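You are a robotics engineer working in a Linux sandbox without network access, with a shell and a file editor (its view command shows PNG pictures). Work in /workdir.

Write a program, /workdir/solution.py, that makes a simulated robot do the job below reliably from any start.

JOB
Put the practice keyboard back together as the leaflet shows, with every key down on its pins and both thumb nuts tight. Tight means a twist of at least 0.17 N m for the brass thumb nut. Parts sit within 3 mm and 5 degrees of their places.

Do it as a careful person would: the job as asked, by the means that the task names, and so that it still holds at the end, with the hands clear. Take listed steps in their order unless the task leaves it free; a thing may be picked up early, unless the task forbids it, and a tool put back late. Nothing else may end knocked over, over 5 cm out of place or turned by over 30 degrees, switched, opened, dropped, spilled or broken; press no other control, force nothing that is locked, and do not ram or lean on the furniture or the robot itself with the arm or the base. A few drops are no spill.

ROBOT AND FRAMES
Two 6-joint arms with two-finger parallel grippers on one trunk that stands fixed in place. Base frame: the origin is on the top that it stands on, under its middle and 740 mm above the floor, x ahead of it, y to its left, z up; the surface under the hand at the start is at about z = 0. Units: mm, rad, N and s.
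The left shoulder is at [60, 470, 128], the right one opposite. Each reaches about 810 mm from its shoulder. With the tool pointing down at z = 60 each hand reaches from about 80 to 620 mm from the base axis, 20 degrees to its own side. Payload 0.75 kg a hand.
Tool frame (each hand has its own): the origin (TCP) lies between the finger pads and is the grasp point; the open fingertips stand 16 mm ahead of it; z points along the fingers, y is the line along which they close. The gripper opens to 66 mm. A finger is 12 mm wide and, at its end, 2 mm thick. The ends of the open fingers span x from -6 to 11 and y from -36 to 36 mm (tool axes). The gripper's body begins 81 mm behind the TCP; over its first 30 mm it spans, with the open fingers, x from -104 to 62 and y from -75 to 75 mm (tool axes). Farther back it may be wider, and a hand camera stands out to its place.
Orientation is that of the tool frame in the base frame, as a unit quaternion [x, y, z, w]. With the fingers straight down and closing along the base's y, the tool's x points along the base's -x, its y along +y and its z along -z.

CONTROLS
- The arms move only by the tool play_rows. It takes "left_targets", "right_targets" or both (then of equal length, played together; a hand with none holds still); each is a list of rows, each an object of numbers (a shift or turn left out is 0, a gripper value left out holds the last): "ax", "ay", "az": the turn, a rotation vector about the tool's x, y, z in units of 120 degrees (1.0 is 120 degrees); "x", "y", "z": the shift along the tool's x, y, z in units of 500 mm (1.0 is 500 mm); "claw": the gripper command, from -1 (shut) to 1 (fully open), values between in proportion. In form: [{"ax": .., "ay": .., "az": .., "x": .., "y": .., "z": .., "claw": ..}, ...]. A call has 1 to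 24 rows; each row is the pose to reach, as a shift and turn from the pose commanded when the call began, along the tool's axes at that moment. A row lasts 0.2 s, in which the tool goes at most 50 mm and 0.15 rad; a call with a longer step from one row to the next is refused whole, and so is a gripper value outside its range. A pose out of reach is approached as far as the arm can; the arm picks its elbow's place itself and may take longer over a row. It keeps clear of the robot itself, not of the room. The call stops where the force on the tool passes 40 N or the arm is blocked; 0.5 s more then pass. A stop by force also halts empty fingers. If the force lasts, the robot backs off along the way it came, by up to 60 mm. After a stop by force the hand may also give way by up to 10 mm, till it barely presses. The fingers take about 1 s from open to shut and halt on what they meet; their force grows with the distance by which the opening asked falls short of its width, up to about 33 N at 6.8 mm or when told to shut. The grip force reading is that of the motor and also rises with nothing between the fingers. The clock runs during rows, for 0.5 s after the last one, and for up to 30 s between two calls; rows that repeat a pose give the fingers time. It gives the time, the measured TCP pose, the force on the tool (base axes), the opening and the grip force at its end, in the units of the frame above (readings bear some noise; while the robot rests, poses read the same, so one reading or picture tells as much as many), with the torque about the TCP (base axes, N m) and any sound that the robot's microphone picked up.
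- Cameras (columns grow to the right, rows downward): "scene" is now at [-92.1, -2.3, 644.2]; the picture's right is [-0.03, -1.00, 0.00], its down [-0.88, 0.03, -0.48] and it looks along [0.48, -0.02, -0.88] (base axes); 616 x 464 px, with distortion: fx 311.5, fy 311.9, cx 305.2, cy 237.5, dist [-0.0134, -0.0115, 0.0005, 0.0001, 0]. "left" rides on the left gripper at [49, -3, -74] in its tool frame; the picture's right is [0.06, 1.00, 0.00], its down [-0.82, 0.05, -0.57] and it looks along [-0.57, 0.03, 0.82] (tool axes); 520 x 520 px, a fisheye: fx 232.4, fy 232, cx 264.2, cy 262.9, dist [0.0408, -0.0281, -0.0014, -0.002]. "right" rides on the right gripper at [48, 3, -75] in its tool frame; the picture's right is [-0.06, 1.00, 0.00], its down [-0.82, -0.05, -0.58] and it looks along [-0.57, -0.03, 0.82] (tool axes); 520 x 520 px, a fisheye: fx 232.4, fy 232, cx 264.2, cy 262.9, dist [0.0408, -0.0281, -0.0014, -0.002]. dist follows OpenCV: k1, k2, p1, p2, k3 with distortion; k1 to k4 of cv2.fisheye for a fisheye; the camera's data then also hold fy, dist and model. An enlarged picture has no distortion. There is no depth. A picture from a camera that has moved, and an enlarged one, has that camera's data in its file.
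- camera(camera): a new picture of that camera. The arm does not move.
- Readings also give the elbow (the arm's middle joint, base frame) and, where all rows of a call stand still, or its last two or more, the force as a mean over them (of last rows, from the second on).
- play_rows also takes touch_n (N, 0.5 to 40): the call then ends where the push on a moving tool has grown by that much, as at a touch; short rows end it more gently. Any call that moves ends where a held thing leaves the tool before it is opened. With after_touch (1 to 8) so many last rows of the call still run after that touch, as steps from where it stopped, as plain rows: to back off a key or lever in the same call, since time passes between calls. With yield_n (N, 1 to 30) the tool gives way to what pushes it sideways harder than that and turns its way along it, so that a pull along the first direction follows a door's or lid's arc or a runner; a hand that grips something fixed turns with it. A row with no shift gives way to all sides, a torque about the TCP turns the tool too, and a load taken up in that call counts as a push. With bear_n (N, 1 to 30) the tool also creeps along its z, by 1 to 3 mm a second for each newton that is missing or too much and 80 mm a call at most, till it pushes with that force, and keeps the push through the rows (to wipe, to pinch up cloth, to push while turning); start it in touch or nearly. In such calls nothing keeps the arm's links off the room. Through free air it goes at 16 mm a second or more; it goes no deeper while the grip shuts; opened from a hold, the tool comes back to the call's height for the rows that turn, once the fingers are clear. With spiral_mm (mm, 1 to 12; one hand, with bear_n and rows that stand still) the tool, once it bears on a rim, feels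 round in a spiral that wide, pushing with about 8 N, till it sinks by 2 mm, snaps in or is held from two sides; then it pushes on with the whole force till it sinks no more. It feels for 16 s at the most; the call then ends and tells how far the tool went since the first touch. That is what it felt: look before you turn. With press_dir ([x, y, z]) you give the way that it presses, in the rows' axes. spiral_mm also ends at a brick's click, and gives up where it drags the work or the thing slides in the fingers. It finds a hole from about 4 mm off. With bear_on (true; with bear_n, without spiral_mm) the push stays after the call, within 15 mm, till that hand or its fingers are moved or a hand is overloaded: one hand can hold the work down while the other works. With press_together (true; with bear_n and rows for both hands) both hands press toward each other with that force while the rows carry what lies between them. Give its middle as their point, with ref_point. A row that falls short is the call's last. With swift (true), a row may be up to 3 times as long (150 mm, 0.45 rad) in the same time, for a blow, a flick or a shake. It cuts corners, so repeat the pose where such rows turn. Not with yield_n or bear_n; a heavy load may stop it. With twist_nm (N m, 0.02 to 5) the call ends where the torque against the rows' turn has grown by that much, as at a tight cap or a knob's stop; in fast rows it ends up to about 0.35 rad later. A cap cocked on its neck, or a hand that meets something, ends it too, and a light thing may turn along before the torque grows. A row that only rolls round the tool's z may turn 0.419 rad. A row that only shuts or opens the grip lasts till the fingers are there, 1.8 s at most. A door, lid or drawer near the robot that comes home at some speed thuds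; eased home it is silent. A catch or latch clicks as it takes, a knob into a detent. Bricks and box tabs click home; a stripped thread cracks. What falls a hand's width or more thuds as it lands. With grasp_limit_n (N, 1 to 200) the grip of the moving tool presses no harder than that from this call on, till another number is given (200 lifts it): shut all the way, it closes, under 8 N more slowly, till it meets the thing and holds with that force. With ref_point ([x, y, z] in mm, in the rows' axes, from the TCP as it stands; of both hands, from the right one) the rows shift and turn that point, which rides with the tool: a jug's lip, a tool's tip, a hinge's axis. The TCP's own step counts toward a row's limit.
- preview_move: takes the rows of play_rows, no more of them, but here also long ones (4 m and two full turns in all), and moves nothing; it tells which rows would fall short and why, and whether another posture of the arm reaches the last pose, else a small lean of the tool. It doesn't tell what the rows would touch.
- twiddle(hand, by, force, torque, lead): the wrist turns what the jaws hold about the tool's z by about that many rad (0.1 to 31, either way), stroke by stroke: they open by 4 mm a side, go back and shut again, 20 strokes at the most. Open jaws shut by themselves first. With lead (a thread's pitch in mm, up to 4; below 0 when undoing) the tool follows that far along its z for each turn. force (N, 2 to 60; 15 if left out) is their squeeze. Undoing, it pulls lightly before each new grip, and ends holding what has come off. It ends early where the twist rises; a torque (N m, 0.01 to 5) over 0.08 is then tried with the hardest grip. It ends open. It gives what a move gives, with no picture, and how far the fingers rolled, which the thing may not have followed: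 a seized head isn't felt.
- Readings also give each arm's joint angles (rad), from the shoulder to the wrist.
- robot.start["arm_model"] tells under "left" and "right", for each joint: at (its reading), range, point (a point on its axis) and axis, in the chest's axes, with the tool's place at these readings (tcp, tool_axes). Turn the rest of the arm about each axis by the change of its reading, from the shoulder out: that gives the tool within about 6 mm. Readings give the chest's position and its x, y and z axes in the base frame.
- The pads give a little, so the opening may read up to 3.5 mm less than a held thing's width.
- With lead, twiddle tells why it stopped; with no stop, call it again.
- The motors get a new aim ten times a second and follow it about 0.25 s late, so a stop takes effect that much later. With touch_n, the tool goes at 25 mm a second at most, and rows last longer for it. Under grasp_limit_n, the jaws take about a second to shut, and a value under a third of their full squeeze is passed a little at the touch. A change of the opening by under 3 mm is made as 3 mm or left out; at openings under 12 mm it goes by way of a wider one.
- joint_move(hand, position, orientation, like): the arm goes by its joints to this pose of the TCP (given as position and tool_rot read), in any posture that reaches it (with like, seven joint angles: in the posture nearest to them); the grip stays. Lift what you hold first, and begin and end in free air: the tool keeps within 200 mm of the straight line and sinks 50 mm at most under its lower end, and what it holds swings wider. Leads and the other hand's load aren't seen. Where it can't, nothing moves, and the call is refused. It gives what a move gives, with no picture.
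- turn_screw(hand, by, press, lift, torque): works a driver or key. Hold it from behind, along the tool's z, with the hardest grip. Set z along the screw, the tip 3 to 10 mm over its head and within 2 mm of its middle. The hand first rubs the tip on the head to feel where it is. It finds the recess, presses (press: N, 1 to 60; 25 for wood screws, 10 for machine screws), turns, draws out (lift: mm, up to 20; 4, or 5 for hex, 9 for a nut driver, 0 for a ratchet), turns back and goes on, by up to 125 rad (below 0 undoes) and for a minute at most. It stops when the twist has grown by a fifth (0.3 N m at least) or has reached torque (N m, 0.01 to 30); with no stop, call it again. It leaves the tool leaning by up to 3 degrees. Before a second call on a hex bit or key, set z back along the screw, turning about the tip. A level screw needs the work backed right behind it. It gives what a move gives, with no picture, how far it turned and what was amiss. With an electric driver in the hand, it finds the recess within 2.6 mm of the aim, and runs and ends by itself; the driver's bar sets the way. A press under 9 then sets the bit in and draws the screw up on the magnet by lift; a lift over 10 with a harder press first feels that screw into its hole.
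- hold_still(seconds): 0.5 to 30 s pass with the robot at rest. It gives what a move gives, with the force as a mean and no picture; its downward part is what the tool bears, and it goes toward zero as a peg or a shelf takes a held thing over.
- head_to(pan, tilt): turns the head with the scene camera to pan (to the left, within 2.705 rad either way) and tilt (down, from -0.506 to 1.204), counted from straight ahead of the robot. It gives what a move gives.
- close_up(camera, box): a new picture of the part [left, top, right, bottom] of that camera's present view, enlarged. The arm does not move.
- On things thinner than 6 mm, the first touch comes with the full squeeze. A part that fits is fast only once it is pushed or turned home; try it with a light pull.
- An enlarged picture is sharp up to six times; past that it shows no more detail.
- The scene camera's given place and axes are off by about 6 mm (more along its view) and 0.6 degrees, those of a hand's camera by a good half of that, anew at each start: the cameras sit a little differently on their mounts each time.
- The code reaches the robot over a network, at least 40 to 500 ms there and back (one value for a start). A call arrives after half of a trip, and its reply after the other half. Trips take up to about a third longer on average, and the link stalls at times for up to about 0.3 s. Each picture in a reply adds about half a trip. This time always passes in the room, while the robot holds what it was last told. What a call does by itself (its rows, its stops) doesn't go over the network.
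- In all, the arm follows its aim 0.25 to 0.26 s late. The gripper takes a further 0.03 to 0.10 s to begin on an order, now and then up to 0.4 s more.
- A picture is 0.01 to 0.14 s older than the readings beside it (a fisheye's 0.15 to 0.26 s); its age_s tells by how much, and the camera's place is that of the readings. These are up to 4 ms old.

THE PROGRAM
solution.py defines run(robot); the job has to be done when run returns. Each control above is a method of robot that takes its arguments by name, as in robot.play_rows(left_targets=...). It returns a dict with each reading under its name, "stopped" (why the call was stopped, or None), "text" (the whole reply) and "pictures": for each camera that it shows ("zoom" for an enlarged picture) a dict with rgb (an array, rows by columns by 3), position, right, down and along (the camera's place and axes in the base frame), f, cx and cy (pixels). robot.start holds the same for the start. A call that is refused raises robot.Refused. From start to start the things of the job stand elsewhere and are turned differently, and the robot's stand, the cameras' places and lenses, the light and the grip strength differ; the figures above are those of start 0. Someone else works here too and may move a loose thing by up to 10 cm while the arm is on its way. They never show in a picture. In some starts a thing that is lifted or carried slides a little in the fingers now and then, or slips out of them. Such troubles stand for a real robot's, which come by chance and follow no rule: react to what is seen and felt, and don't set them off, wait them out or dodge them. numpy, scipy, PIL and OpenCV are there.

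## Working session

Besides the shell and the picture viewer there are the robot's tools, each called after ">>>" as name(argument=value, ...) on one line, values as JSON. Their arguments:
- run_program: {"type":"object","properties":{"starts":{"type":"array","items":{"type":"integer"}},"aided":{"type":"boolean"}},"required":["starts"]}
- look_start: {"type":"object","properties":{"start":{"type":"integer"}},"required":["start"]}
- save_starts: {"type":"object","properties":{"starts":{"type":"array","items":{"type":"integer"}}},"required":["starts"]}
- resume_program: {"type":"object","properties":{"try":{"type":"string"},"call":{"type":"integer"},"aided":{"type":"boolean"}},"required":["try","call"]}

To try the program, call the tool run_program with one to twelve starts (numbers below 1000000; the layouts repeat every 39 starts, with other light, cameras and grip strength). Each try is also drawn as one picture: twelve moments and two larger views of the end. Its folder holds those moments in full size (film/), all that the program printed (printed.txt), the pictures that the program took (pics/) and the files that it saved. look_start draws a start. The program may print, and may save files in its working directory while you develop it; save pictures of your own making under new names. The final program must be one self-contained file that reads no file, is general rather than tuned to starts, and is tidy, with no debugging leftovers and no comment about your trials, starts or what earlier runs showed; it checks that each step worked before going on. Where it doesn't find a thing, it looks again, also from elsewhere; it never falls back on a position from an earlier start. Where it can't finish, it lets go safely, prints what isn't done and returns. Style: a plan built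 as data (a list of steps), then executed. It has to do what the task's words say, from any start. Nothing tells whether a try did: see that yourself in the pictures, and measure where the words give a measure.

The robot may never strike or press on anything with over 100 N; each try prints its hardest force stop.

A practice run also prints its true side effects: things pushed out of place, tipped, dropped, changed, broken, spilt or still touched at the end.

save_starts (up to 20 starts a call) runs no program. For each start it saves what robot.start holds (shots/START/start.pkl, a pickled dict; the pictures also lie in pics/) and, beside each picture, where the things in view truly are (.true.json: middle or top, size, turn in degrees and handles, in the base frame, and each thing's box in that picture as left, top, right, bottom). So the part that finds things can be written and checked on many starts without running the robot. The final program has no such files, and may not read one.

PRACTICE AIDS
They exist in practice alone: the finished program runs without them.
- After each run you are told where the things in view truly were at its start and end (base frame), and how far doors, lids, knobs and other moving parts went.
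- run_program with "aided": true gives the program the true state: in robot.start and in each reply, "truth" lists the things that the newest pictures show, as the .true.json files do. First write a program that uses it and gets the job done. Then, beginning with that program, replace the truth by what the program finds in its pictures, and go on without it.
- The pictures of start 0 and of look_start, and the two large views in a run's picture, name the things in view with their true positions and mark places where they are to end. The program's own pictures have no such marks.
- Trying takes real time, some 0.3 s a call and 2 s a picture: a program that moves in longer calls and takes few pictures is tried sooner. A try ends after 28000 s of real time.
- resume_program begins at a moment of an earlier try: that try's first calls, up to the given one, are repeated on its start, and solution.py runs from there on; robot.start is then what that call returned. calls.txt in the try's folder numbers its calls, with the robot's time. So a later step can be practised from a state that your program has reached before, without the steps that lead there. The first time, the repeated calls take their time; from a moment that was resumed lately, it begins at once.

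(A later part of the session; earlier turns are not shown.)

```bash
cd /workdir; cat src/a_geom.py src/b_shape.py src/c_parts.py
```

```text
"""Reassembles the practice keyboard in the order of its leaflet.

Every part and the key frame are known as small solid models.  Their poses are
measured by fitting the models' edges to the pictures of the head and hand
cameras; the soft arms are steered by those measurements.
"""
from collections import namedtuple
from functools import cache, partial
from itertools import product
from operator import itemgetter

import cv2
import numpy as np
from scipy.linalg import block_diag, eigvalsh
from scipy.optimize import least_squares, linprog
from scipy.spatial.transform import Rotation

# ---------------------------------------------------------------- geometry

X, Y, Z = np.eye(3)
first = itemgetter(0)


def turn(axis, degrees=None):
    """Rotation matrix about an axis by degrees, or of a rotation vector in rad."""
    vector = np.asarray(axis, float)
    if degrees is not None:
        vector = unit(vector) * np.radians(degrees)
    return cv2.Rodrigues(vector.reshape(3, 1).copy())[0]


def turn_vector(R):
    return Rotation.from_matrix(R).as_rotvec()


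def unit(v):
    v = np.asarray(v, float)
    return v / np.maximum(np.linalg.norm(v, axis=-1, keepdims=True), 1e-12)


def pose(p=(0, 0, 0), R=None):
    T = np.eye(4)
    T[:3, 3] = p
    if R is not None:
        T[:3, :3] = R
    return T


def inv(T):
    return pose(-T[:3, :3].T @ T[:3, 3], T[:3, :3].T)


def apply(T, points):
    return np.asarray(points, float) @ T[:3, :3].T + T[:3, 3]


def shifted(T, by):
    return pose(T[:3, 3] + by, T[:3, :3])


def backed(T, distance):
    return T @ pose(-distance * Z)


def nudged(T, step, pivot):
    """T after a shift step[:3] and a turn step[3:] about the pivot."""
    R = turn(step[3:])
    return pose(R @ (T[:3, 3] - pivot) + pivot + step[:3], R @ T[:3, :3])


def step_between(A, B, pivot=None):
    """The step with which nudged() takes A to B."""
    pivot = A[:3, 3] if pivot is None else pivot
    D = B @ inv(A)
    return np.r_[apply(D, pivot) - pivot, turn_vector(D[:3, :3])]


def apart(A, B):
    """Distance in mm and angle in degrees between two poses."""
    step = step_between(A, B)
    return np.linalg.norm(step[:3]), np.degrees(np.linalg.norm(step[3:]))


def blend(A, B, share):
    return nudged(A, step_between(A, B) * share, A[:3, 3])


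def heading(v):
    return np.degrees(np.arctan2(v[1], v[0]))


def spread(mm, degrees):
    """Standard deviations of a pose: three shifts and three turns."""
    return np.r_[np.broadcast_to(mm, 3), np.radians(np.broadcast_to(degrees, 3))]


class View:
    """One picture with its lens, the pose of its camera and the grippers as they stood when it was taken."""

    def __init__(self, picture):
        axes = np.array([picture['right'], picture['down'], picture['along']], float).T
        u, _, vt = np.linalg.svd(axes)
        self.T, self.grippers = pose(picture['position'], u @ vt), []
        self.f = np.array([picture['f'], picture.get('fy', picture['f'])], float)
        self.c = np.array([picture['cx'], picture['cy']], float)
        self.model = picture.get('model')
        self.k = picture.get('dist')
        self.rgb = np.asarray(picture['rgb'])
        self.size = np.array(self.rgb.shape[1::-1])
        self.log = np.log(cv2.GaussianBlur(self.rgb.astype(np.float32), (0, 0), 0.7) + 14)

    def _bend(self, r):
        k, r2 = self.k, r * r
        if self.model == 'fisheye':
            return 1 + r2 * (k[0] + r2 * (k[1] + r2 * (k[2] + r2 * k[3])))
        return 1 + r2 * (k[0] + r2 * k[1])

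    def _skew(self, p):
        r2 = np.sum(p * p, -1, keepdims=True)
        t = np.array([self.k[3], self.k[2]])
        return 2 * p * (p @ t)[..., None] + r2 * t

    def project(self, points):
        q = (np.asarray(points, float) - self.T[:3, 3]) @ self.T[:3, :3]
        if self.model == 'fisheye':
            r = np.hypot(q[..., 0], q[..., 1])
            angle = np.minimum(np.arctan2(r, q[..., 2]), 1.5)
            p = q[..., :2] * (angle * self._bend(angle) / np.maximum(r, 1e-9))[..., None]
        else:
            p = np.clip(q[..., :2] / np.maximum(q[..., 2:], 1e-3), -20, 20)
            if self.model:
                r = np.minimum(np.linalg.norm(p, axis=-1), 1.6)
                p = p * self._bend(r)[..., None] + self._skew(p)
        return p * self.f + self.c

    def rays(self, pixels):
        bent = (np.asarray(pixels, float) - self.c) / self.f
        p = bent
        if self.model:
            for _ in range(6):
                r = np.minimum(np.linalg.norm(p, axis=-1), 1.5)
                p = (bent if self.model == 'fisheye' else bent - self._skew(p)) / self._bend(r)[..., None]
        if self.model == 'fisheye':
            angle = np.linalg.norm(p, axis=-1, keepdims=True)
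            d = np.concatenate([unit(p) * np.sin(angle), np.cos(angle)], -1)
        else:
            d = unit(np.concatenate([p, np.ones_like(p[..., :1])], -1))
        return d @ self.T[:3, :3].T

    def on_level(self, pixels, z):
        d = self.rays(pixels)
        return self.T[:3, 3] + d * ((z - self.T[2, 3]) / np.minimum(d[..., 2:], -1e-3))

    def shows(self, pixels, margin=2):
        inside = np.all((pixels > margin) & (pixels < self.size - 1 - margin), -1)
        if self.model == 'fisheye':
            inside &= np.linalg.norm(pixels - self.c, axis=-1) < self.size[0] / 2 - 6 - margin
        return inside

    def colours(self, pixels):
        """Log colours at pixels of shape (n, m, 2)."""
        grid = np.asarray(pixels, np.float32)
        return cv2.remap(self.log, grid[..., 0], grid[..., 1], cv2.INTER_LINEAR, borderMode=cv2.BORDER_REPLICATE)


# ------------------------------------------------------------ solid models

PAINT = {
    'wood': (201, 180, 137), 'ivory': (232, 229, 219), 'ebony': (49, 48, 49), 'lead': (150, 152, 156),
    'hole': (60, 48, 30), 'pit': (32, 20, 16), 'walnut': (103, 77, 66), 'felt': (135, 56, 58), 'green': (54, 79, 61),
    'brass': (150, 117, 55), 'steel': (130, 92, 78), 'mat': (110, 110, 110), 'table': (182, 156, 116),
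    'crimson': (137, 63, 66), 'dowel': (185, 150, 112), 'robot': (44, 44, 45), 'paper': (190, 188, 184),
    'red': (179, 110, 107), 'orange': (219, 156, 126), 'yellow': (227, 204, 125), 'leaf': (116, 152, 118),
    'teal': (110, 160, 158), 'blue': (110, 127, 176), 'purple': (146, 132, 168), 'pink': (221, 158, 177),
}
SIDE_SHADE = 0.52

Solid = namedtuple('Solid', 'corners round top side sharp')


def box(x, y, z, top, side=None, sharp=1.0, taper=None):
    """A block between the limits x, y and z; taper gives other limits x and y at its upper end.

    sharp weighs its edges in a fit.
    """
    ends = ((x, y), taper or (x, y))
    corners = [[[(sorted(ends[k][0])[i], sorted(ends[k][1])[j], z[k]) for k in (0, 1)] for j in (0, 1)] for i in (0, 1)]
    return Solid(np.array(corners, float), False, top, side or top, sharp)


def rod(x, y, radius, z, top, side=None, sharp=1.0):
    """An upright cylinder."""
    return box((x - radius, x + radius), (y - radius, y + radius), z, top, side, sharp)._replace(round=True)


def within(corners, share):
    """Points at these shares of the way through a block, along each of its axes."""
    weights = np.stack([1 - share, share], -1)
    return np.einsum('ni,nj,nk,ijkc->nc', *weights.transpose(1, 0, 2), corners)


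class Shape:
    """Blocks and upright cylinders, with sample points along their edges."""

    def __init__(self, solids):
        self.solids = solids
        corners = np.array([s.corners for s in solids])
        self.round = np.array([s.round for s in solids])
        self.paint = np.array([[PAINT[s.side], PAINT[s.top]] for s in solids], float)
        self.sharp = np.array([s.sharp for s in solids])
        self.centre = corners.mean((1, 2, 3))
        self.radius = (corners[:, 1, 0, 0, 0] - corners[:, 0, 0, 0, 0]) / 2
        faces = np.stack([corners.take(end, axis).reshape(-1, 4, 3) for axis in (1, 2, 3) for end in (0, 1)], 1)
        normals = unit(np.cross(faces[:, :, 3] - faces[:, :, 0], faces[:, :, 2] - faces[:, :, 1]))
        self.normals = normals * np.sign(np.sum(normals * (faces.mean(2) - self.centre[:, None]), 2))[..., None]
        self.levels = np.sum(self.normals * faces.mean(2), 2)
        self.low, self.high = corners.min((1, 2, 3)), corners.max((1, 2, 3))
        self.bounds = np.array([self.low.min(0), self.high.max(0)])
        self.corners = np.array([[self.bounds[i, 0], self.bounds[j, 1], self.bounds[k, 2]]
                                 for i in (0, 1) for j in (0, 1) for k in (0, 1)])
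        self.middle = self.bounds.mean(0)
        rows = [row for i in range(len(solids)) if solids[i].sharp for row in self._edge_samples(i)]
        self.owner, self.edge, self.points, self.along, self.face_a, self.face_b = (
            map(np.array, zip(*rows)) if rows else [None] * 6)

    def _edge_samples(self, i):
        corners = self.solids[i].corners
        size = np.ptp(corners.reshape(8, 3), axis=0)
        ends = (1,) if size[2] < 0.3 else (0, 1)
        if self.round[i]:
            count = int(max(10, size[0] * 2))
            for a in np.arange(count) * 2 * np.pi / count:
                out = np.array([np.cos(a), np.sin(a), 0])
                for e in ends:
                    point = self.centre[i] + self.radius[i] * out + (e - 0.5) * size[2] * Z
                    yield i, 12 + e, point, np.cross(Z, out), out, (2 * e - 1) * Z
            for height in np.arange(0.75, size[2], 1.5):
                yield from ((i, 14 + e, self.centre[i] + (height - size[2] / 2) * Z, Z, 0 * Z, 0 * Z) for e in (0, 1))
            return
        for axis in np.flatnonzero(size >= 1):
            b, c = (axis + 1) % 3, (axis + 2) % 3
            count = int(np.clip(size[axis] / 1.2, 3, 12 + size[axis] / 3))
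            for e, (sb, sc) in enumerate(((0, 0), (0, 1), (1, 0), (1, 1))):
                share = np.zeros((count, 3))
                share[:, axis], share[:, b], share[:, c] = (np.arange(count) + 0.8) / (count + 0.6), sb, sc
                if axis == 2 or share[0, 2] in ends:
                    points = within(corners, share)
                    along, one, two = unit(points[1] - points[0]), self.normals[i, 2 * b + sb], self.normals[i, 2 * c + sc]
                    yield from ((i, 4 * axis + e, point, along, one, two) for point in points)

    def edge_points(self, eye):
        """Edge samples as seen from eye, and which of them face it."""
        points = self.points.copy()
        sight = eye - points
        facing = (np.sum(sight * self.face_a, 1) > 0) | (np.sum(sight * self.face_b, 1) > 0)
        rim = np.flatnonzero(self.edge >= 14)
        radius = self.radius[self.owner[rim]]
        flat = sight[rim] * [1, 1, 0]
        cos = np.minimum(radius / np.maximum(np.linalg.norm(flat, axis=1), 1e-6), 1)
        sin = np.sqrt(1 - cos ** 2) * (2 * self.edge[rim] - 29)
        points[rim] += radius[:, None] * (cos[:, None] * unit(flat) + sin[:, None] * np.cross(Z, unit(flat)))
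        facing[rim] = cos < 0.5
        return points, facing

    def skin(self, spacing):
        """Points all over the surface."""
        found = []
        for solid in self.solids:
            size = np.ptp(solid.corners.reshape(8, 3), axis=0)
            if size[2] > 0.3:
                share = np.stack(np.meshgrid(*(np.linspace(0, 1, int(s / spacing) + 2) for s in size)), -1).reshape(-1, 3)
                share = share[(np.abs(share - 0.5) == 0.5).any(1)]
                if solid.round:
                    share[:, :2] = 0.5 + (share[:, :2] - 0.5) / np.maximum(1, 2 * np.hypot(*(share[:, :2] - 0.5).T))[:, None]
                found.append(within(solid.corners, share))
        return np.vstack(found)

    def patches(self, spacing):
        """Points on the outside of the shape, with their normals and the names of their paints."""
        found = []
        for axis in range(3):
            lines = [np.linspace(lo, hi, 2 * int((hi - lo) / spacing + 1) + 1)[1::2] for lo, hi in self.bounds.T]
            lines[axis] = self.middle[axis]
            grid = np.stack(np.meshgrid(*lines), -1).reshape(-1, 3)
            for eye in self.middle + 1e4 * np.outer((1, -1), np.eye(3)[axis]):
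                rays = unit(grid - eye)
                depth, solid, normal = self.hit(eye, rays)
                found += [(eye + d * ray, n, self.solids[i].top if n[2] > 0.9 else self.solids[i].side)
                          for d, ray, i, n in zip(depth, rays, solid, normal) if d < np.inf]
        return [np.array(column) for column in zip(*found)]

    def distance(self, points, far=25.0):
        """How far each point lies outside the shape, negative inside; exact before a face, and at most far."""
        result = np.full(len(points), far)
        near = np.flatnonzero(np.all((points > self.bounds[0] - far) & (points < self.bounds[1] + far), 1))
        if len(near):
            p = points[near]
            close = np.all((self.low < p.max(0) + far) & (self.high > p.min(0) - far), 1)
            over = self.normals[close].transpose(1, 0, 2) @ p.T - self.levels[close].T[..., None]
            rods = close & self.round
            over[:4, self.round[close]] = np.linalg.norm(p[:, :2] - self.centre[rods, None, :2], axis=2) - self.radius[rods, None]
            result[near] = over.max(0).min(0, initial=far)
        return result

    def hit(self, eye, rays):
        """Distance, solid and face normal where each ray first meets the shape."""
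        depth, solid, normal = np.full(len(rays), np.inf), np.zeros(len(rays), int), np.zeros((len(rays), 3))
        slope = 1 / np.where(np.abs(rays) < 1e-9, 1e-9, rays)
        a, b = (self.bounds[0] - eye) * slope, (self.bounds[1] - eye) * slope
        near = np.flatnonzero(np.maximum(np.minimum(a, b).max(1), 0) < np.maximum(a, b).min(1))
        if not len(near):
            return depth, solid, normal
        d = rays[near]
        pace = self.normals.transpose(1, 0, 2) @ d.T
        pace[np.abs(pace) < 1e-9] = 1e-9
        t = (self.levels - self.normals @ eye).T[..., None] / pace
        enter, leave = np.where(pace < 0, t, -np.inf), np.where(pace > 0, t, np.inf)
        if self.round.any():
            centre = self.centre[self.round, :2] - eye[:2]
            flat = np.maximum(np.sum(d[:, :2] ** 2, 1), 1e-12)
            closest = centre @ d[:, :2].T / flat
            room = closest ** 2 - (np.sum(centre ** 2, 1) - self.radius[self.round] ** 2)[:, None] / flat
            half = np.where(room > 0, np.sqrt(np.abs(room)), -1)
            enter[:4, self.round], leave[:4, self.round] = closest - half, closest + half
        t = enter.max(0)
        t[(t >= leave.min(0)) | (t <= 0)] = np.inf
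        nearest, rows = t.argmin(0), np.arange(len(near))
        depth[near], solid[near] = t[nearest, rows], nearest
        normal[near] = self.normals[nearest, enter[:, nearest, rows].argmax(0)]
        return depth, solid, normal


def trace(world, eye, rays):
    """Distance, body, solid and log colour of what each ray meets in a list of (shape, pose)."""
    depth = np.full(len(rays), np.inf)
    body, solid = np.full(len(rays), -1), np.zeros(len(rays), int)
    colour = np.tile(np.array(PAINT['table'], float), (len(rays), 1))
    for index, (shape, T) in enumerate(world):
        t, which, normal = shape.hit(apply(inv(T), eye), rays @ T[:3, :3])
        won = np.flatnonzero(t < depth)
        depth[won], body[won], solid[won] = t[won], index, which[won]
        light = SIDE_SHADE + (1 - SIDE_SHADE) * np.clip(normal[won] @ T[2, :3], 0, 1)
        colour[won] = shape.paint[which[won], (normal[won, 2] > 0.9).astype(int)] * light[:, None]
    return depth, body, solid, np.log(colour + 14)


# --------------------------------------------------------------- the parts
# The frame's origin lies on the table under the middle of the balance pin row; its x runs from the
# key fronts to the key tails and its y toward the low notes.  A key's origin is the lower end of its
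# balance hole, any other part's the middle of its underside; x runs along each part.

PITCH = 23.5
TAILS = ([PITCH + PITCH * 3 / 5 * (4.5 - i) for i in range(5)]
         + [PITCH - PITCH * 4 / 7 * (i + 0.5) for i in range(7)] + [-3.5 * PITCH])
WHITE_NOTES, BLACK_NOTES = (0, 2, 4, 5, 7, 9, 11, 12), (1, 3, 6, 8, 10)
DOTS = ('red', 'orange', 'yellow', 'leaf', 'teal', 'blue', 'purple', 'pink')
MAT_TOP, BASE_TOP, KEY_SEAT, KEY_HEIGHT, PIN_TOP = 8.0, 27.3, 39.8, 20.0, 77.5
SIDE_Y, CHEEK_X, DOWEL_TOP, SLAT_X, SLOT_TOP = 106.8, -67.0, 56.0, -135.8, 43.5
STUD_X, POST_TOP, STUD_TOP, RAIL_HEIGHT = 29.7, 64.5, 89.0, 11.8
NUT_HEIGHT, NUT_HEAD, NUT_WIDTH, THREAD = 14.9, np.array([0, 0, 9.3]), 23.0, 6.0


def frame_shape():
    solids = [box((-145.4, 96.3), (-121.5, 121.5), (13.3, BASE_TOP), 'walnut', sharp=0.4),
              box((-135, 86), (-111, 111), (0, 13.3), 'pit', sharp=0),
              box((-124, -53.5), (-94.1, 94.1), (BASE_TOP, 31), 'felt'),
              box((-3.9, 6.1), (-94, 94), (BASE_TOP, KEY_SEAT - 0.4), 'wood'),
              box((70.1, 90.1), (-94, 94), (BASE_TOP, 39.3), 'green')]
    solids += [rod(0, y, 1.6, (KEY_SEAT, PIN_TOP - 1.5), 'steel', sharp=0.4) for y in TAILS]
    solids += [rod(-104, (3.5 - i) * PITCH, 1.6, (31, 45), 'steel', sharp=0.2) for i in range(8)]
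    solids += [rod(-66, TAILS[note], 1.6, (31, 45), 'steel', sharp=0.2) for note in BLACK_NOTES]
    for s in (1, -1):
        wall, end = sorted((97.4 * s, 111.5 * s)), sorted((106 * s, 111.5 * s))
        solids += [rod(STUD_X, s * SIDE_Y, 5.65, (BASE_TOP, POST_TOP), 'brass'),
                   rod(STUD_X, s * SIDE_Y, 2.75, (POST_TOP, STUD_TOP), 'brass'),
                   rod(CHEEK_X - 36, s * SIDE_Y, 3, (BASE_TOP, DOWEL_TOP - 2), 'dowel'),
                   rod(CHEEK_X + 36, s * SIDE_Y, 3, (BASE_TOP, DOWEL_TOP - 2), 'dowel'),
                   box((SLAT_X - 7.4, SLAT_X - 4.5), wall, (BASE_TOP, SLOT_TOP), 'brass', sharp=0.6),
                   box((SLAT_X + 4.5, SLAT_X + 7.4), wall, (BASE_TOP, SLOT_TOP), 'brass', sharp=0.6),
                   box((SLAT_X - 4.5, SLAT_X + 4.5), end, (BASE_TOP, SLOT_TOP), 'brass', sharp=0.6)]
    return Shape(solids)


def key_tail(half, start):
    return [box((start, 92), (-half, half), (0, KEY_HEIGHT), 'wood'),
            box((-3.05, 3.05), (-2.22, 2.22), (KEY_HEIGHT, KEY_HEIGHT + 0.02), 'hole', sharp=2),
            box((-3.05, 3.05), (-2.22, 2.22), (-0.02, 0), 'hole', sharp=2),
            box((62.3, 89.7), (-4.85, 4.85), (KEY_HEIGHT, 26.6), 'lead', sharp=0.25)]


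def white_key_shape(index):
    note = WHITE_NOTES[index]
    head = (3.5 - index) * PITCH - TAILS[note]
    half = ((PITCH if note == 12 else PITCH * 3 / 5 if note < 5 else PITCH * 4 / 7) - 1) / 2
    return Shape(key_tail(half, -10.1) + [
        box((-80, -10.1), (-half, half), (0, KEY_HEIGHT), 'ivory', 'wood'),
        box((-128, -80), (head - 11.25, head + 11.25), (0, KEY_HEIGHT), 'ivory', 'wood'),
        rod(-110.1, head, 8.35, (KEY_HEIGHT, KEY_HEIGHT + 0.05), DOTS[index], sharp=2)])


def black_key_shape():
    return Shape(key_tail(6.2, -12) + [
        box((-78, -12), (-6.2, 6.2), (0, 10.8), 'wood'),
        box((-78, -12), (-6.2, 6.2), (10.8, KEY_HEIGHT), 'ebony'),
        box((-78, -12), (-6.2, 6.2), (KEY_HEIGHT, 31.2), 'ebony', sharp=0.6, taper=((-71.3, -12.7), (-5.1, 5.1)))])


def bored(solids, holes, radius):
    """Solids with dark through holes at these x."""
    top = solids[0].corners[..., 2].max()
    return Shape(solids + [rod(x, 0, radius, z, 'pit', sharp=2) for x in holes for z in ((top, top + 0.02), (-0.02, 0))])


FRAME = frame_shape()
WHITE_KEYS = [white_key_shape(i) for i in range(8)]
BLACK_KEY = black_key_shape()
CHEEK = bored([box((-59, 59), (-11, 11), (0, 34), 'walnut')], (-36, 36), 3.45)
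SLAT = Shape([box((-105, 105), (-4, 4), (0, 26), 'walnut')])
RAIL = bored([box((-118.2, 118.2), (-9, 9), (0, RAIL_HEIGHT), 'crimson')], (-SIDE_Y, SIDE_Y), 3.4)
MAT = Shape([box((-172, 172), (-429.5, 429.5), (0, MAT_TOP), 'mat', 'wood')])
TRAY = Shape([box((x, x + 2), (-111, 111), (MAT_TOP, 13), 'wood', sharp=0) for x in (-161, -146)])
LEAFLET = Shape([box((0, 170), (-211, 211), (0, 268), 'paper', sharp=0, taper=((149, 160), (-211, 211)))])
NUT = bored([rod(0, 0, 11.73, (3.8, NUT_HEIGHT), 'brass'), rod(0, 0, 7.1, (0, 3.8), 'brass')], (0,), 2.95)


class Kind:
    """One sort of part: its model, where and how deep the fingers may take it, and the turns that leave it alike."""

    def __init__(self, name, shape, stations=(), depths=(), alike=(), spacing=6, turn_step=4):
        self.name, self.shape, self.stations, self.depths, self.turn_step = name, shape, stations, depths, turn_step
        self.round = shape.round[0]
        self.alike = [pose(shape.middle, R) @ pose(-shape.middle) for R in (np.eye(3), *alike)]
        self.patches, self.skin = shape.patches(spacing), shape.skin(spacing)
        names, counts = np.unique(self.patches[2], return_counts=True)
        self.paints = names[counts > 0.08 * counts.sum()]


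HALF_TURNS = [turn(axis, 180) for axis in (Z, X, Y)]
NUT_TURNS = [turn(Z, a) for a in range(30, 360, 30)]
KEY_FRAME = Kind('key frame', FRAME, spacing=12, turn_step=6)
KEYS = [Kind(f'white key {name}', shape, (-40, -28, -62, 25, 45), (12, 7))
        for name, shape in zip(('C', 'D', 'E', 'F', 'G', 'A', 'B', 'top C'), WHITE_KEYS)]
BLACK = Kind('black key', BLACK_KEY, (-40, -28, -62, 25, 45), (8.5,))
CHEEKS = Kind('cheek', CHEEK, (0, -18, 18, -36, 36), (12, 8), HALF_TURNS, turn_step=6)
FRONT_SLAT = Kind('front slat', SLAT, (0, -25, 25, -50, 50), (12, 6), HALF_TURNS, turn_step=3)
RED_RAIL = Kind('red rail', RAIL, (0, -25, 25, -50, 50), (8,), HALF_TURNS, turn_step=3)
NUTS = Kind('thumb nut', NUT, alike=NUT_TURNS, spacing=2.5, turn_step=15)

# Where a part belongs in the frame; the points of its underside that meet its pins, dowels, slots or studs, and how
# high above its place they do so; how far off it may then be, in mm, and how hard it may be pushed, in N.  A nut's
# place is where its thread begins.
Place = namedtuple('Place', 'name kind pose guides entry play press')


def key_place(kind, note, name=None):
    guides = np.outer((0, -66 if note in BLACK_NOTES else -104), X)
    return Place(name or kind.name, kind, pose((0, TAILS[note], KEY_SEAT)), guides, PIN_TOP - KEY_SEAT, 0.9, 1.5)


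WHITE_PLACES = [key_place(kind, note) for kind, note in zip(KEYS, WHITE_NOTES)]
BLACK_PLACES = [key_place(BLACK, note, f'black key {name} sharp') for note, name in zip(BLACK_NOTES, 'CDFGA')]
SIDES = (('left', SIDE_Y), ('right', -SIDE_Y))
CHEEK_PLACES = [Place(f'{side} cheek', CHEEKS, pose((CHEEK_X, y, BASE_TOP)), np.outer((-36, 36), X), DOWEL_TOP - BASE_TOP, 0.6, 4)
                for side, y in SIDES]
SLAT_PLACE = Place('front slat', FRONT_SLAT, pose((SLAT_X, 0, BASE_TOP), turn(Z, 90)), np.outer((-102, 102), X),
                   SLOT_TOP - BASE_TOP, 0.7, 3)
RAIL_PLACE = Place('red rail', RED_RAIL, pose((STUD_X, 0, POST_TOP), turn(Z, 90)), np.outer((-SIDE_Y, SIDE_Y), X),
                   STUD_TOP - POST_TOP, 0.8, 3)
NUT_PLACES = [Place(f'{side} thumb nut', NUTS, pose((STUD_X, y, POST_TOP + RAIL_HEIGHT + THREAD)), np.zeros((1, 3)),
                    STUD_TOP - POST_TOP - RAIL_HEIGHT - THREAD, 0.5, 3) for side, y in SIDES]
PLACES = WHITE_PLACES + BLACK_PLACES + CHEEK_PLACES + [SLAT_PLACE, RAIL_PLACE] + NUT_PLACES
```

```bash
cd /workdir; cat src/cg_grip.py src/d_fit.py src/e_kin.py
```

```text
# -------------------------------------------------------------- the gripper
# In the tool frame.  A finger's origin lies on the tool's axis when the fingers are shut.

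TIP = np.array([2.5, 0.0, 16.0])
OPEN = 66.0


def finger_shape(s):
    tip, mid, root = (((x0, x1), (s * y0, s * y1)) for x0, x1, y0, y1 in
                      ((-3, 8, 0.5, 2.6), (-22, 17.7, 5, 24), (-31, 28, 6, 31)))
    return Shape([box(*mid, (-34, 16), 'robot', taper=tip),
                  box(*root, (-52, -34), 'robot', sharp=0, taper=mid),
                  box(*root, (-84, -52), 'robot', sharp=0)])


FINGERS = {s: finger_shape(s) for s in (1, -1)}
PALM = Shape([box((-32, 32), (-76, 76), (-112, -81), 'robot', sharp=0),
              box((-106, -30), (-26, 26), (-142, -88), 'robot', sharp=0),
              box((-32, 32), (-32, 32), (-215, -112), 'robot', sharp=0)])
LENS = Shape([box((30, 64), (-13, 13), (-102, -74), 'robot', sharp=0)])
FINGER_SKIN = {s: np.vstack([shape.skin(12), shape.skin(3)[shape.skin(3)[:, 2] > -6]]) for s, shape in FINGERS.items()}
PALM_SKIN = np.vstack([PALM.skin(20), LENS.skin(13)])
STAND = Shape([rod(0, 0, 53, (0, 30), 'robot', sharp=0),
               box((-36, 36), (-36, 36), (30, 400), 'robot', sharp=0, taper=((-110, -40), (-30, 30))),
               rod(60, 470, 108, (0, 25), 'robot', sharp=0), rod(60, -470, 108, (0, 25), 'robot', sharp=0),
               rod(60, 470, 72, (25, 170), 'robot', sharp=0), rod(60, -470, 72, (25, 170), 'robot', sharp=0)])


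def gripper(T, gap):
    """The bodies of a gripper at the pose T."""
    return [(FINGERS[s], T @ pose(s * gap / 2 * Y)) for s in (1, -1)] + [(PALM, T), (LENS, T)]


def gripper_skin(gap):
    return np.vstack([FINGER_SKIN[s] + s * gap / 2 * Y for s in (1, -1)] + [PALM_SKIN])


def clearance(points, bodies, far=25.0):
    """Least distance, up to far, from these points to the bodies and the table."""
    low, high = points.min(0) - far, points.max(0) + far
    least = min(far, points[:, 2].min())
    for shape, T in bodies:
        corners = apply(T, shape.corners)
        if np.all(corners.min(0) < high) and np.all(corners.max(0) > low):
            least = min(least, shape.distance(apply(inv(T), points), far).min())
    return least


# ------------------------------------------------------------ edge fitting

UNSIGNED = True
RANDOM = np.random.default_rng(0)
DARK, DIM = np.log(70), np.log(155)


class Edges:
    """The edge samples that one view should show of the world's first bodies, with the contrast across each."""

    def __init__(self, view, world, bodies, pitch=5.0, limit=900):
        self.view = view
        eye = view.T[:3, 3]
        found = []
        for index, (shape, T) in enumerate(world[:bodies]):
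            points, facing = shape.edge_points(apply(inv(T), eye))
            pixels = view.project(apply(T, points))
            keep = np.flatnonzero(facing & view.shows(pixels, 4))
            cell = (pixels[keep] // pitch).astype(np.int64)
            tag = ((shape.owner[keep] * 16 + shape.edge[keep]) * 512 + cell[:, 0]) * 512 + cell[:, 1]
            keep = keep[np.unique(tag, return_index=True)[1]]
            found.append((np.full(len(keep), index), keep, shape.owner[keep], apply(T, points[keep]),
                          shape.along[keep] @ T[:3, :3].T, shape.sharp[shape.owner[keep]]))
        body, sample, owner, points, along, sharp = (np.concatenate(column) for column in zip(*found))
        keep = np.sort(RANDOM.permutation(len(body))[:3 * limit])
        body, sample, owner, points, along, sharp = (c[keep] for c in (body, sample, owner, points, along, sharp))
        pixels = view.project(points)
        tangent = unit(view.project(points + 0.2 * along) - pixels)
        normal = tangent[:, ::-1] * [-1, 1]
        sides = view.rays(np.concatenate([pixels - 1.2 * normal, pixels + 1.2 * normal]))
        depth, met, solid, colour = (a.reshape(2, len(body), *a.shape[1:]) for a in trace(world, eye, sides))
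        distance = np.linalg.norm(points - eye, axis=1)
        slack = 1.0 + 5 * distance / view.f[0]
        own = (met == body) & (solid == owner)
        contrast = colour[1] - colour[0]
        strength = np.linalg.norm(contrast, axis=1)
        good = own.any(0) & (own | (depth > distance - slack)).all(0) & (depth > distance - 3 * slack).all(0)
        # Where dark wood stands before something as dark, shadows decide which side is the brighter.
        dim = np.array([shape in (CHEEK, SLAT) for shape, _ in world[:bodies]])[body] & ~own.all(0) & (colour.max((0, 2)) < DIM)
        dim &= UNSIGNED & (np.linalg.norm(contrast - contrast.mean(1, keepdims=True), axis=1) < 0.3)
        contrast[dim], strength[dim], sharp[dim] = 1, 0.3, 0.5 * sharp[dim]
        keep = np.flatnonzero(good & (strength > 0.2))
        keep = np.sort(keep[RANDOM.permutation(len(keep))[:limit]])
        self.body, self.sample, self.points, self.pixels = body[keep], sample[keep], points[keep], pixels[keep]
        sharp = sharp * np.where(colour.max((0, 2)) < DARK, 0.1, 1)
        self.tangent, self.normal, self.sharp = tangent[keep], normal[keep], sharp[keep]
        self.contrast, self.strength, self.dim = unit(contrast[keep]), strength[keep], dim[keep]
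        self.shiny = np.array([shape is NUT for shape, _ in world[:bodies]])[self.body]
        self.scale = distance[keep] / view.f[0]
        self.slope = np.stack([np.sum((view.project(self.points + 0.1 * axis) - self.pixels) * self.normal, 1) * 10
                               for axis in np.eye(3)], 1)

    def __len__(self):
        return len(self.body)

    def jacobian(self, pivot):
        """Pixels that each sample moves across its edge for a step of its body."""
        return np.hstack([self.slope, np.cross(self.points - pivot, self.slope)])

    def profiles(self, reach):
        """Contrast of the expected kind at each whole pixel across each edge, out to reach.

        Polished brass mirrors what is round it: only its hue is to be counted on, not its brightness.
        """
        if not len(self):
            return np.zeros((0, 2 * reach + 1))
        offsets = np.arange(-reach - 1, reach + 2)
        line = self.pixels[:, None] + offsets[None, :, None] * self.normal[:, None]
        colours = sum(self.view.colours(line + t * self.tangent[:, None]) for t in (-1.3, 0, 1.3)) / 3
        change = colours[:, 2:] - colours[:, :-2]
        along = np.einsum('nsc,nc->ns', change, self.contrast)
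        along = np.maximum(along, -along * self.dim[:, None])
        if self.shiny.any():
            hue = (self.contrast - self.contrast.mean(1, keepdims=True)) * self.strength[:, None]
            tinted = np.einsum('nsc,nc->ns', change, unit(hue)) / (np.linalg.norm(change, axis=2) + 1e-3)
            trust = np.where(np.linalg.norm(hue, axis=1, keepdims=True) > 0.45, np.clip(0.65 + tinted, 0, 1), 0.85)
            along[self.shiny] = (trust * np.linalg.norm(change, axis=2))[self.shiny]
        likeness = along / (np.linalg.norm(change, axis=2) + 1e-3)
        return along * likeness ** 2 * self.view.shows(line[:, 1:-1], 1)

    def support(self, profiles):
        """Profiles as a share, from 0 to 1, of a convincing edge."""
        return (1 - np.exp(-(profiles / (0.05 + 0.1 * self.strength[:, None])) ** 1.5)) * np.where(self.shiny, 0.8, 1)[:, None]

    def match(self, reach):
        """Offset in pixels to the picture's edge at each sample, and how convincing it is."""
        profiles = self.profiles(reach + 1)
        left, mid, right = profiles[:, :-2], profiles[:, 1:-1], profiles[:, 2:]
        offsets = np.arange(-reach, reach + 1)
        merit = np.sqrt(mid) * ((mid >= left) & (mid > right)) / (1 + (offsets / (0.6 * reach)) ** 2)
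        rows, best = np.arange(len(self)), merit.argmax(1)
        a, b, c = left[rows, best], mid[rows, best], right[rows, best]
        fine = np.clip(0.5 * (c - a) / np.maximum(2 * b - a - c, 1e-6), -0.5, 0.5)
        return offsets[best] + fine, self.support(b[:, None])[:, 0] * (merit[rows, best] > 0)


def search_step(edge_sets, pivot, scale, rounds=6, count=500):
    """The step that lays most samples on edges, by a shrinking random search; scale's columns span likely steps."""
    J = np.vstack([e.jacobian(pivot) for e in edge_sets]) @ scale
    reach = int(np.clip(2.5 * np.percentile(np.linalg.norm(J, axis=1), 80), 4, 70))
    support = np.vstack([e.support(e.profiles(reach)) * e.sharp[:, None] for e in edge_sets]).astype(np.float32)
    support[:, [0, -1]] = 0
    base = np.arange(len(J))[:, None] * support.shape[1]
    steps, width = np.zeros((1, 6)), 1.0
    for _ in range(rounds):
        blur = max(0.7, 0.1 * reach * width)
        soft = cv2.GaussianBlur(cv2.dilate(support, np.ones((1, 2 * int(blur / 2) + 1))), (2 * int(2.5 * blur) + 1, 1), blur)
        parents = steps[RANDOM.integers(len(steps), size=count)]
        steps = np.vstack([steps, parents + width * RANDOM.normal(size=(count, 6))])
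        at = np.clip(np.rint(J @ steps.T) + reach, 0, 2 * reach).astype(int)
        merit = soft.ravel()[base + at].mean(0)
        merit *= 1 - 0.006 * np.sum(steps ** 2, 1)
        steps = steps[np.argsort(-merit)[:12]]
        width *= 0.52
    return scale @ steps[0]


Fit = namedtuple('Fit', 'motion score count')


def fit(views, moved, still, sigma, pivot, searches=1, limit=700, reaches=(5, 3, 2, 2), axes=np.eye(3)):
    """The motion that lays the edges of the moved bodies, taken as one, on those of the pictures.

    sigma is the spread of that motion along and about the axes, at the pivot.  The score is the share of the edges
    that were found; that of a single part is low as well if those edges leave it free to slide or turn some way.
    """
    total, scale = np.zeros(6), block_diag(axes, axes) * sigma
    prior = np.linalg.inv(scale @ scale.T)

    def edges_now(most):
        placed = [(shape, nudged(T, total, pivot)) for shape, T in moved] + still
        return [e for e in (Edges(view, placed + view.grippers, len(moved), limit=most) for view in views) if len(e)]

    def advanced(step):
        return np.r_[total[:3] + step[:3], turn_vector(turn(step[3:]) @ turn(total[3:]))]

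    score, count = 0.0, 0
    for attempt in range(searches):
        sets = edges_now(min(limit, 400 // len(views)))
        if sets:
            total = advanced(search_step(sets, pivot + total[:3], scale * 0.4 ** attempt))
    for reach in reaches:
        sets = edges_now(limit)
        if not sets:
            break
        J = np.vstack([e.jacobian(pivot + total[:3]) for e in sets])
        offset, belief = (np.concatenate(c) for c in zip(*(e.match(reach) for e in sets)))
        sharp = np.concatenate([e.sharp for e in sets])
        noise = np.concatenate([np.hypot(0.45, 0.12 / e.scale) for e in sets])
        step = np.zeros(6)
        for tolerance in (0.7 * reach, 0.4 * reach, 0.25 * reach, 0.25 * reach):
            miss = offset - J @ step
            weight = sharp * belief / (1 + (miss / np.maximum(tolerance, noise)) ** 2) ** 2 / noise ** 2 / 6
            step = np.linalg.solve(J.T @ (J * weight[:, None]) + prior, J.T @ (weight * offset) - prior @ total)
        total = advanced(step)
        miss = offset - J @ step
        found = belief * np.exp(-0.5 * (miss / (2 * noise)) ** 2)
        score = np.sum(sharp * found) / np.sum(sharp)
        if len(moved) == 1 and moved[0][0] not in (FRAME, MAT):
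            told, offered = (J.T @ (J * (share * sharp / noise ** 2 / 6)[:, None]) + np.diag(spread(2, 4) ** -2) for share in (found, 1))
            score = min(score, 0.12 + 2.5 * eigvalsh(told, offered)[0])
        count = len(J)
    return Fit(nudged(np.eye(4), total, pivot), score, count)


def best_fit(views, moved, still, sigma, pivot, enough, tries, axes=np.eye(3)):
    """The best of up to so many fits, each with a search of its own; ends at a score that is enough."""
    best = Fit(np.eye(4), 0.0, 0)
    for attempt in range(tries):
        result = fit(views, moved, still, sigma * (1 + 0.25 * attempt), pivot, searches=2 + (attempt > 0), axes=axes)
        if result.count >= 12 and result.score > best.score:
            best = result
        if best.score > enough:
            break
    return best


# -------------------------------------------------------------- kinematics

JOINTS = [0, 1, 3, 4, 5, 6]
DOWN = np.diag([-1.0, 1.0, -1.0])


def about_y(angle):
    c, s = np.cos(angle), np.sin(angle)
    return np.array([[c, 0, s], [0, 1, 0], [-s, 0, c]])


def about_z(angle):
    c, s = np.cos(angle), np.sin(angle)
    return np.array([[c, -s, 0], [s, c, 0], [0, 0, 1]])


class Chain:
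    """Kinematics of one arm as its motors read it: waist, shoulder, elbow, forearm roll, wrist and roll."""

    def __init__(self, start, side):
        model = start['arm_model'][side]
        points, at = np.array(model['point'])[JOINTS], np.array(model['at'])[JOINTS]
        self.side, self.sign = side, 1 if side == 'left' else -1
        self.range = np.array(model['range'])[JOINTS]
        self.shoulder = points[1] + start['chest position']
        self.upper, self.fore, self.hand = np.linalg.norm(np.diff([*points[[1, 2, 4]], model['tcp']], axis=0), axis=1)
        rise = points[2] - points[1]
        self.crook = np.arctan2(rise @ about_z(-self.sign * at[0])[:, 0], rise[2]) - at[1]

    def forward(self, q):
        """The tool's pose, and the points and axes of the joints."""
        waist = about_z(-self.sign * q[0])
        elbow = self.shoulder + self.upper * (waist @ about_y(q[1] + self.crook))[:, 2]
        fore = waist @ about_y(q[1] + q[2]) @ about_z(-self.sign * q[3])
        wrist = elbow + self.fore * fore[:, 2]
        R = fore @ about_y(q[4]) @ about_z(-self.sign * q[5])
        points = np.array([self.shoulder, self.shoulder, elbow, wrist, wrist, wrist])
        axes = np.array([-self.sign * Z, waist[:, 1], waist[:, 1], -self.sign * fore[:, 2], fore[:, 1], -self.sign * R[:, 2]])
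        return pose(wrist + self.hand * R[:, 2], R), points, axes

    def pose(self, q):
        return self.forward(q)[0]

    def jacobian(self, q):
        T, points, axes = self.forward(q)
        return T, np.vstack([np.cross(axes, T[:3, 3] - points).T, axes.T])

    def solve(self, T, near=None):
        """Joint angles for a tool pose with the elbow up and the wrist bent down, or None beyond reach."""
        to_wrist = T[:3, 3] - self.hand * T[:3, 2] - self.shoulder
        span = np.linalg.norm(to_wrist)
        cos = (span ** 2 - self.upper ** 2 - self.fore ** 2) / (2 * self.upper * self.fore)
        if abs(cos) > 1:
            return None
        bend, swing = np.arccos(cos), np.arctan2(to_wrist[1], to_wrist[0])
        lean = np.arccos(to_wrist[2] / span) - np.arctan2(self.fore * np.sin(bend), self.upper + self.fore * cos)
        W = (about_z(swing) @ about_y(lean + bend)).T @ T[:3, :3]
        q = np.array([-self.sign * swing, lean - self.crook, bend + self.crook, -self.sign * np.arctan2(W[1, 2], W[0, 2]),
                      np.arccos(np.clip(W[2, 2], -1, 1)), -self.sign * np.arctan2(W[2, 1], -W[2, 0])])
        if near is not None:
            q[[3, 5]] += 2 * np.pi * np.rint((near - q)[[3, 5]] / (2 * np.pi))
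        return q

    def room(self, q):
        """How far in rad the joints are from a limit, a straight elbow or a straight wrist."""
        if q is None:
            return -1.0
        return min(np.min(q - self.range[:, 0]), np.min(self.range[:, 1] - q), q[2] - self.crook, q[4] - 0.15)

    def angles(self, reply):
        """Joint angles from a reading, sharpened by the finer reading of the tool's place."""
        q = np.array(reply[self.side + '_joint angles'])[JOINTS]
        T, J = self.jacobian(q)
        seen = pose(reply[self.side + '_position'], Rotation.from_quat(reply[self.side + '_tool_rot']).as_matrix())
        weight = np.r_[[1 / 0.1] * 3, [1 / 0.0007] * 3]
        A = np.vstack([J * weight[:, None], np.eye(6) / 0.0004])
        return q + np.linalg.lstsq(A, np.r_[step_between(T, seen) * weight, np.zeros(6)], rcond=None)[0]
```

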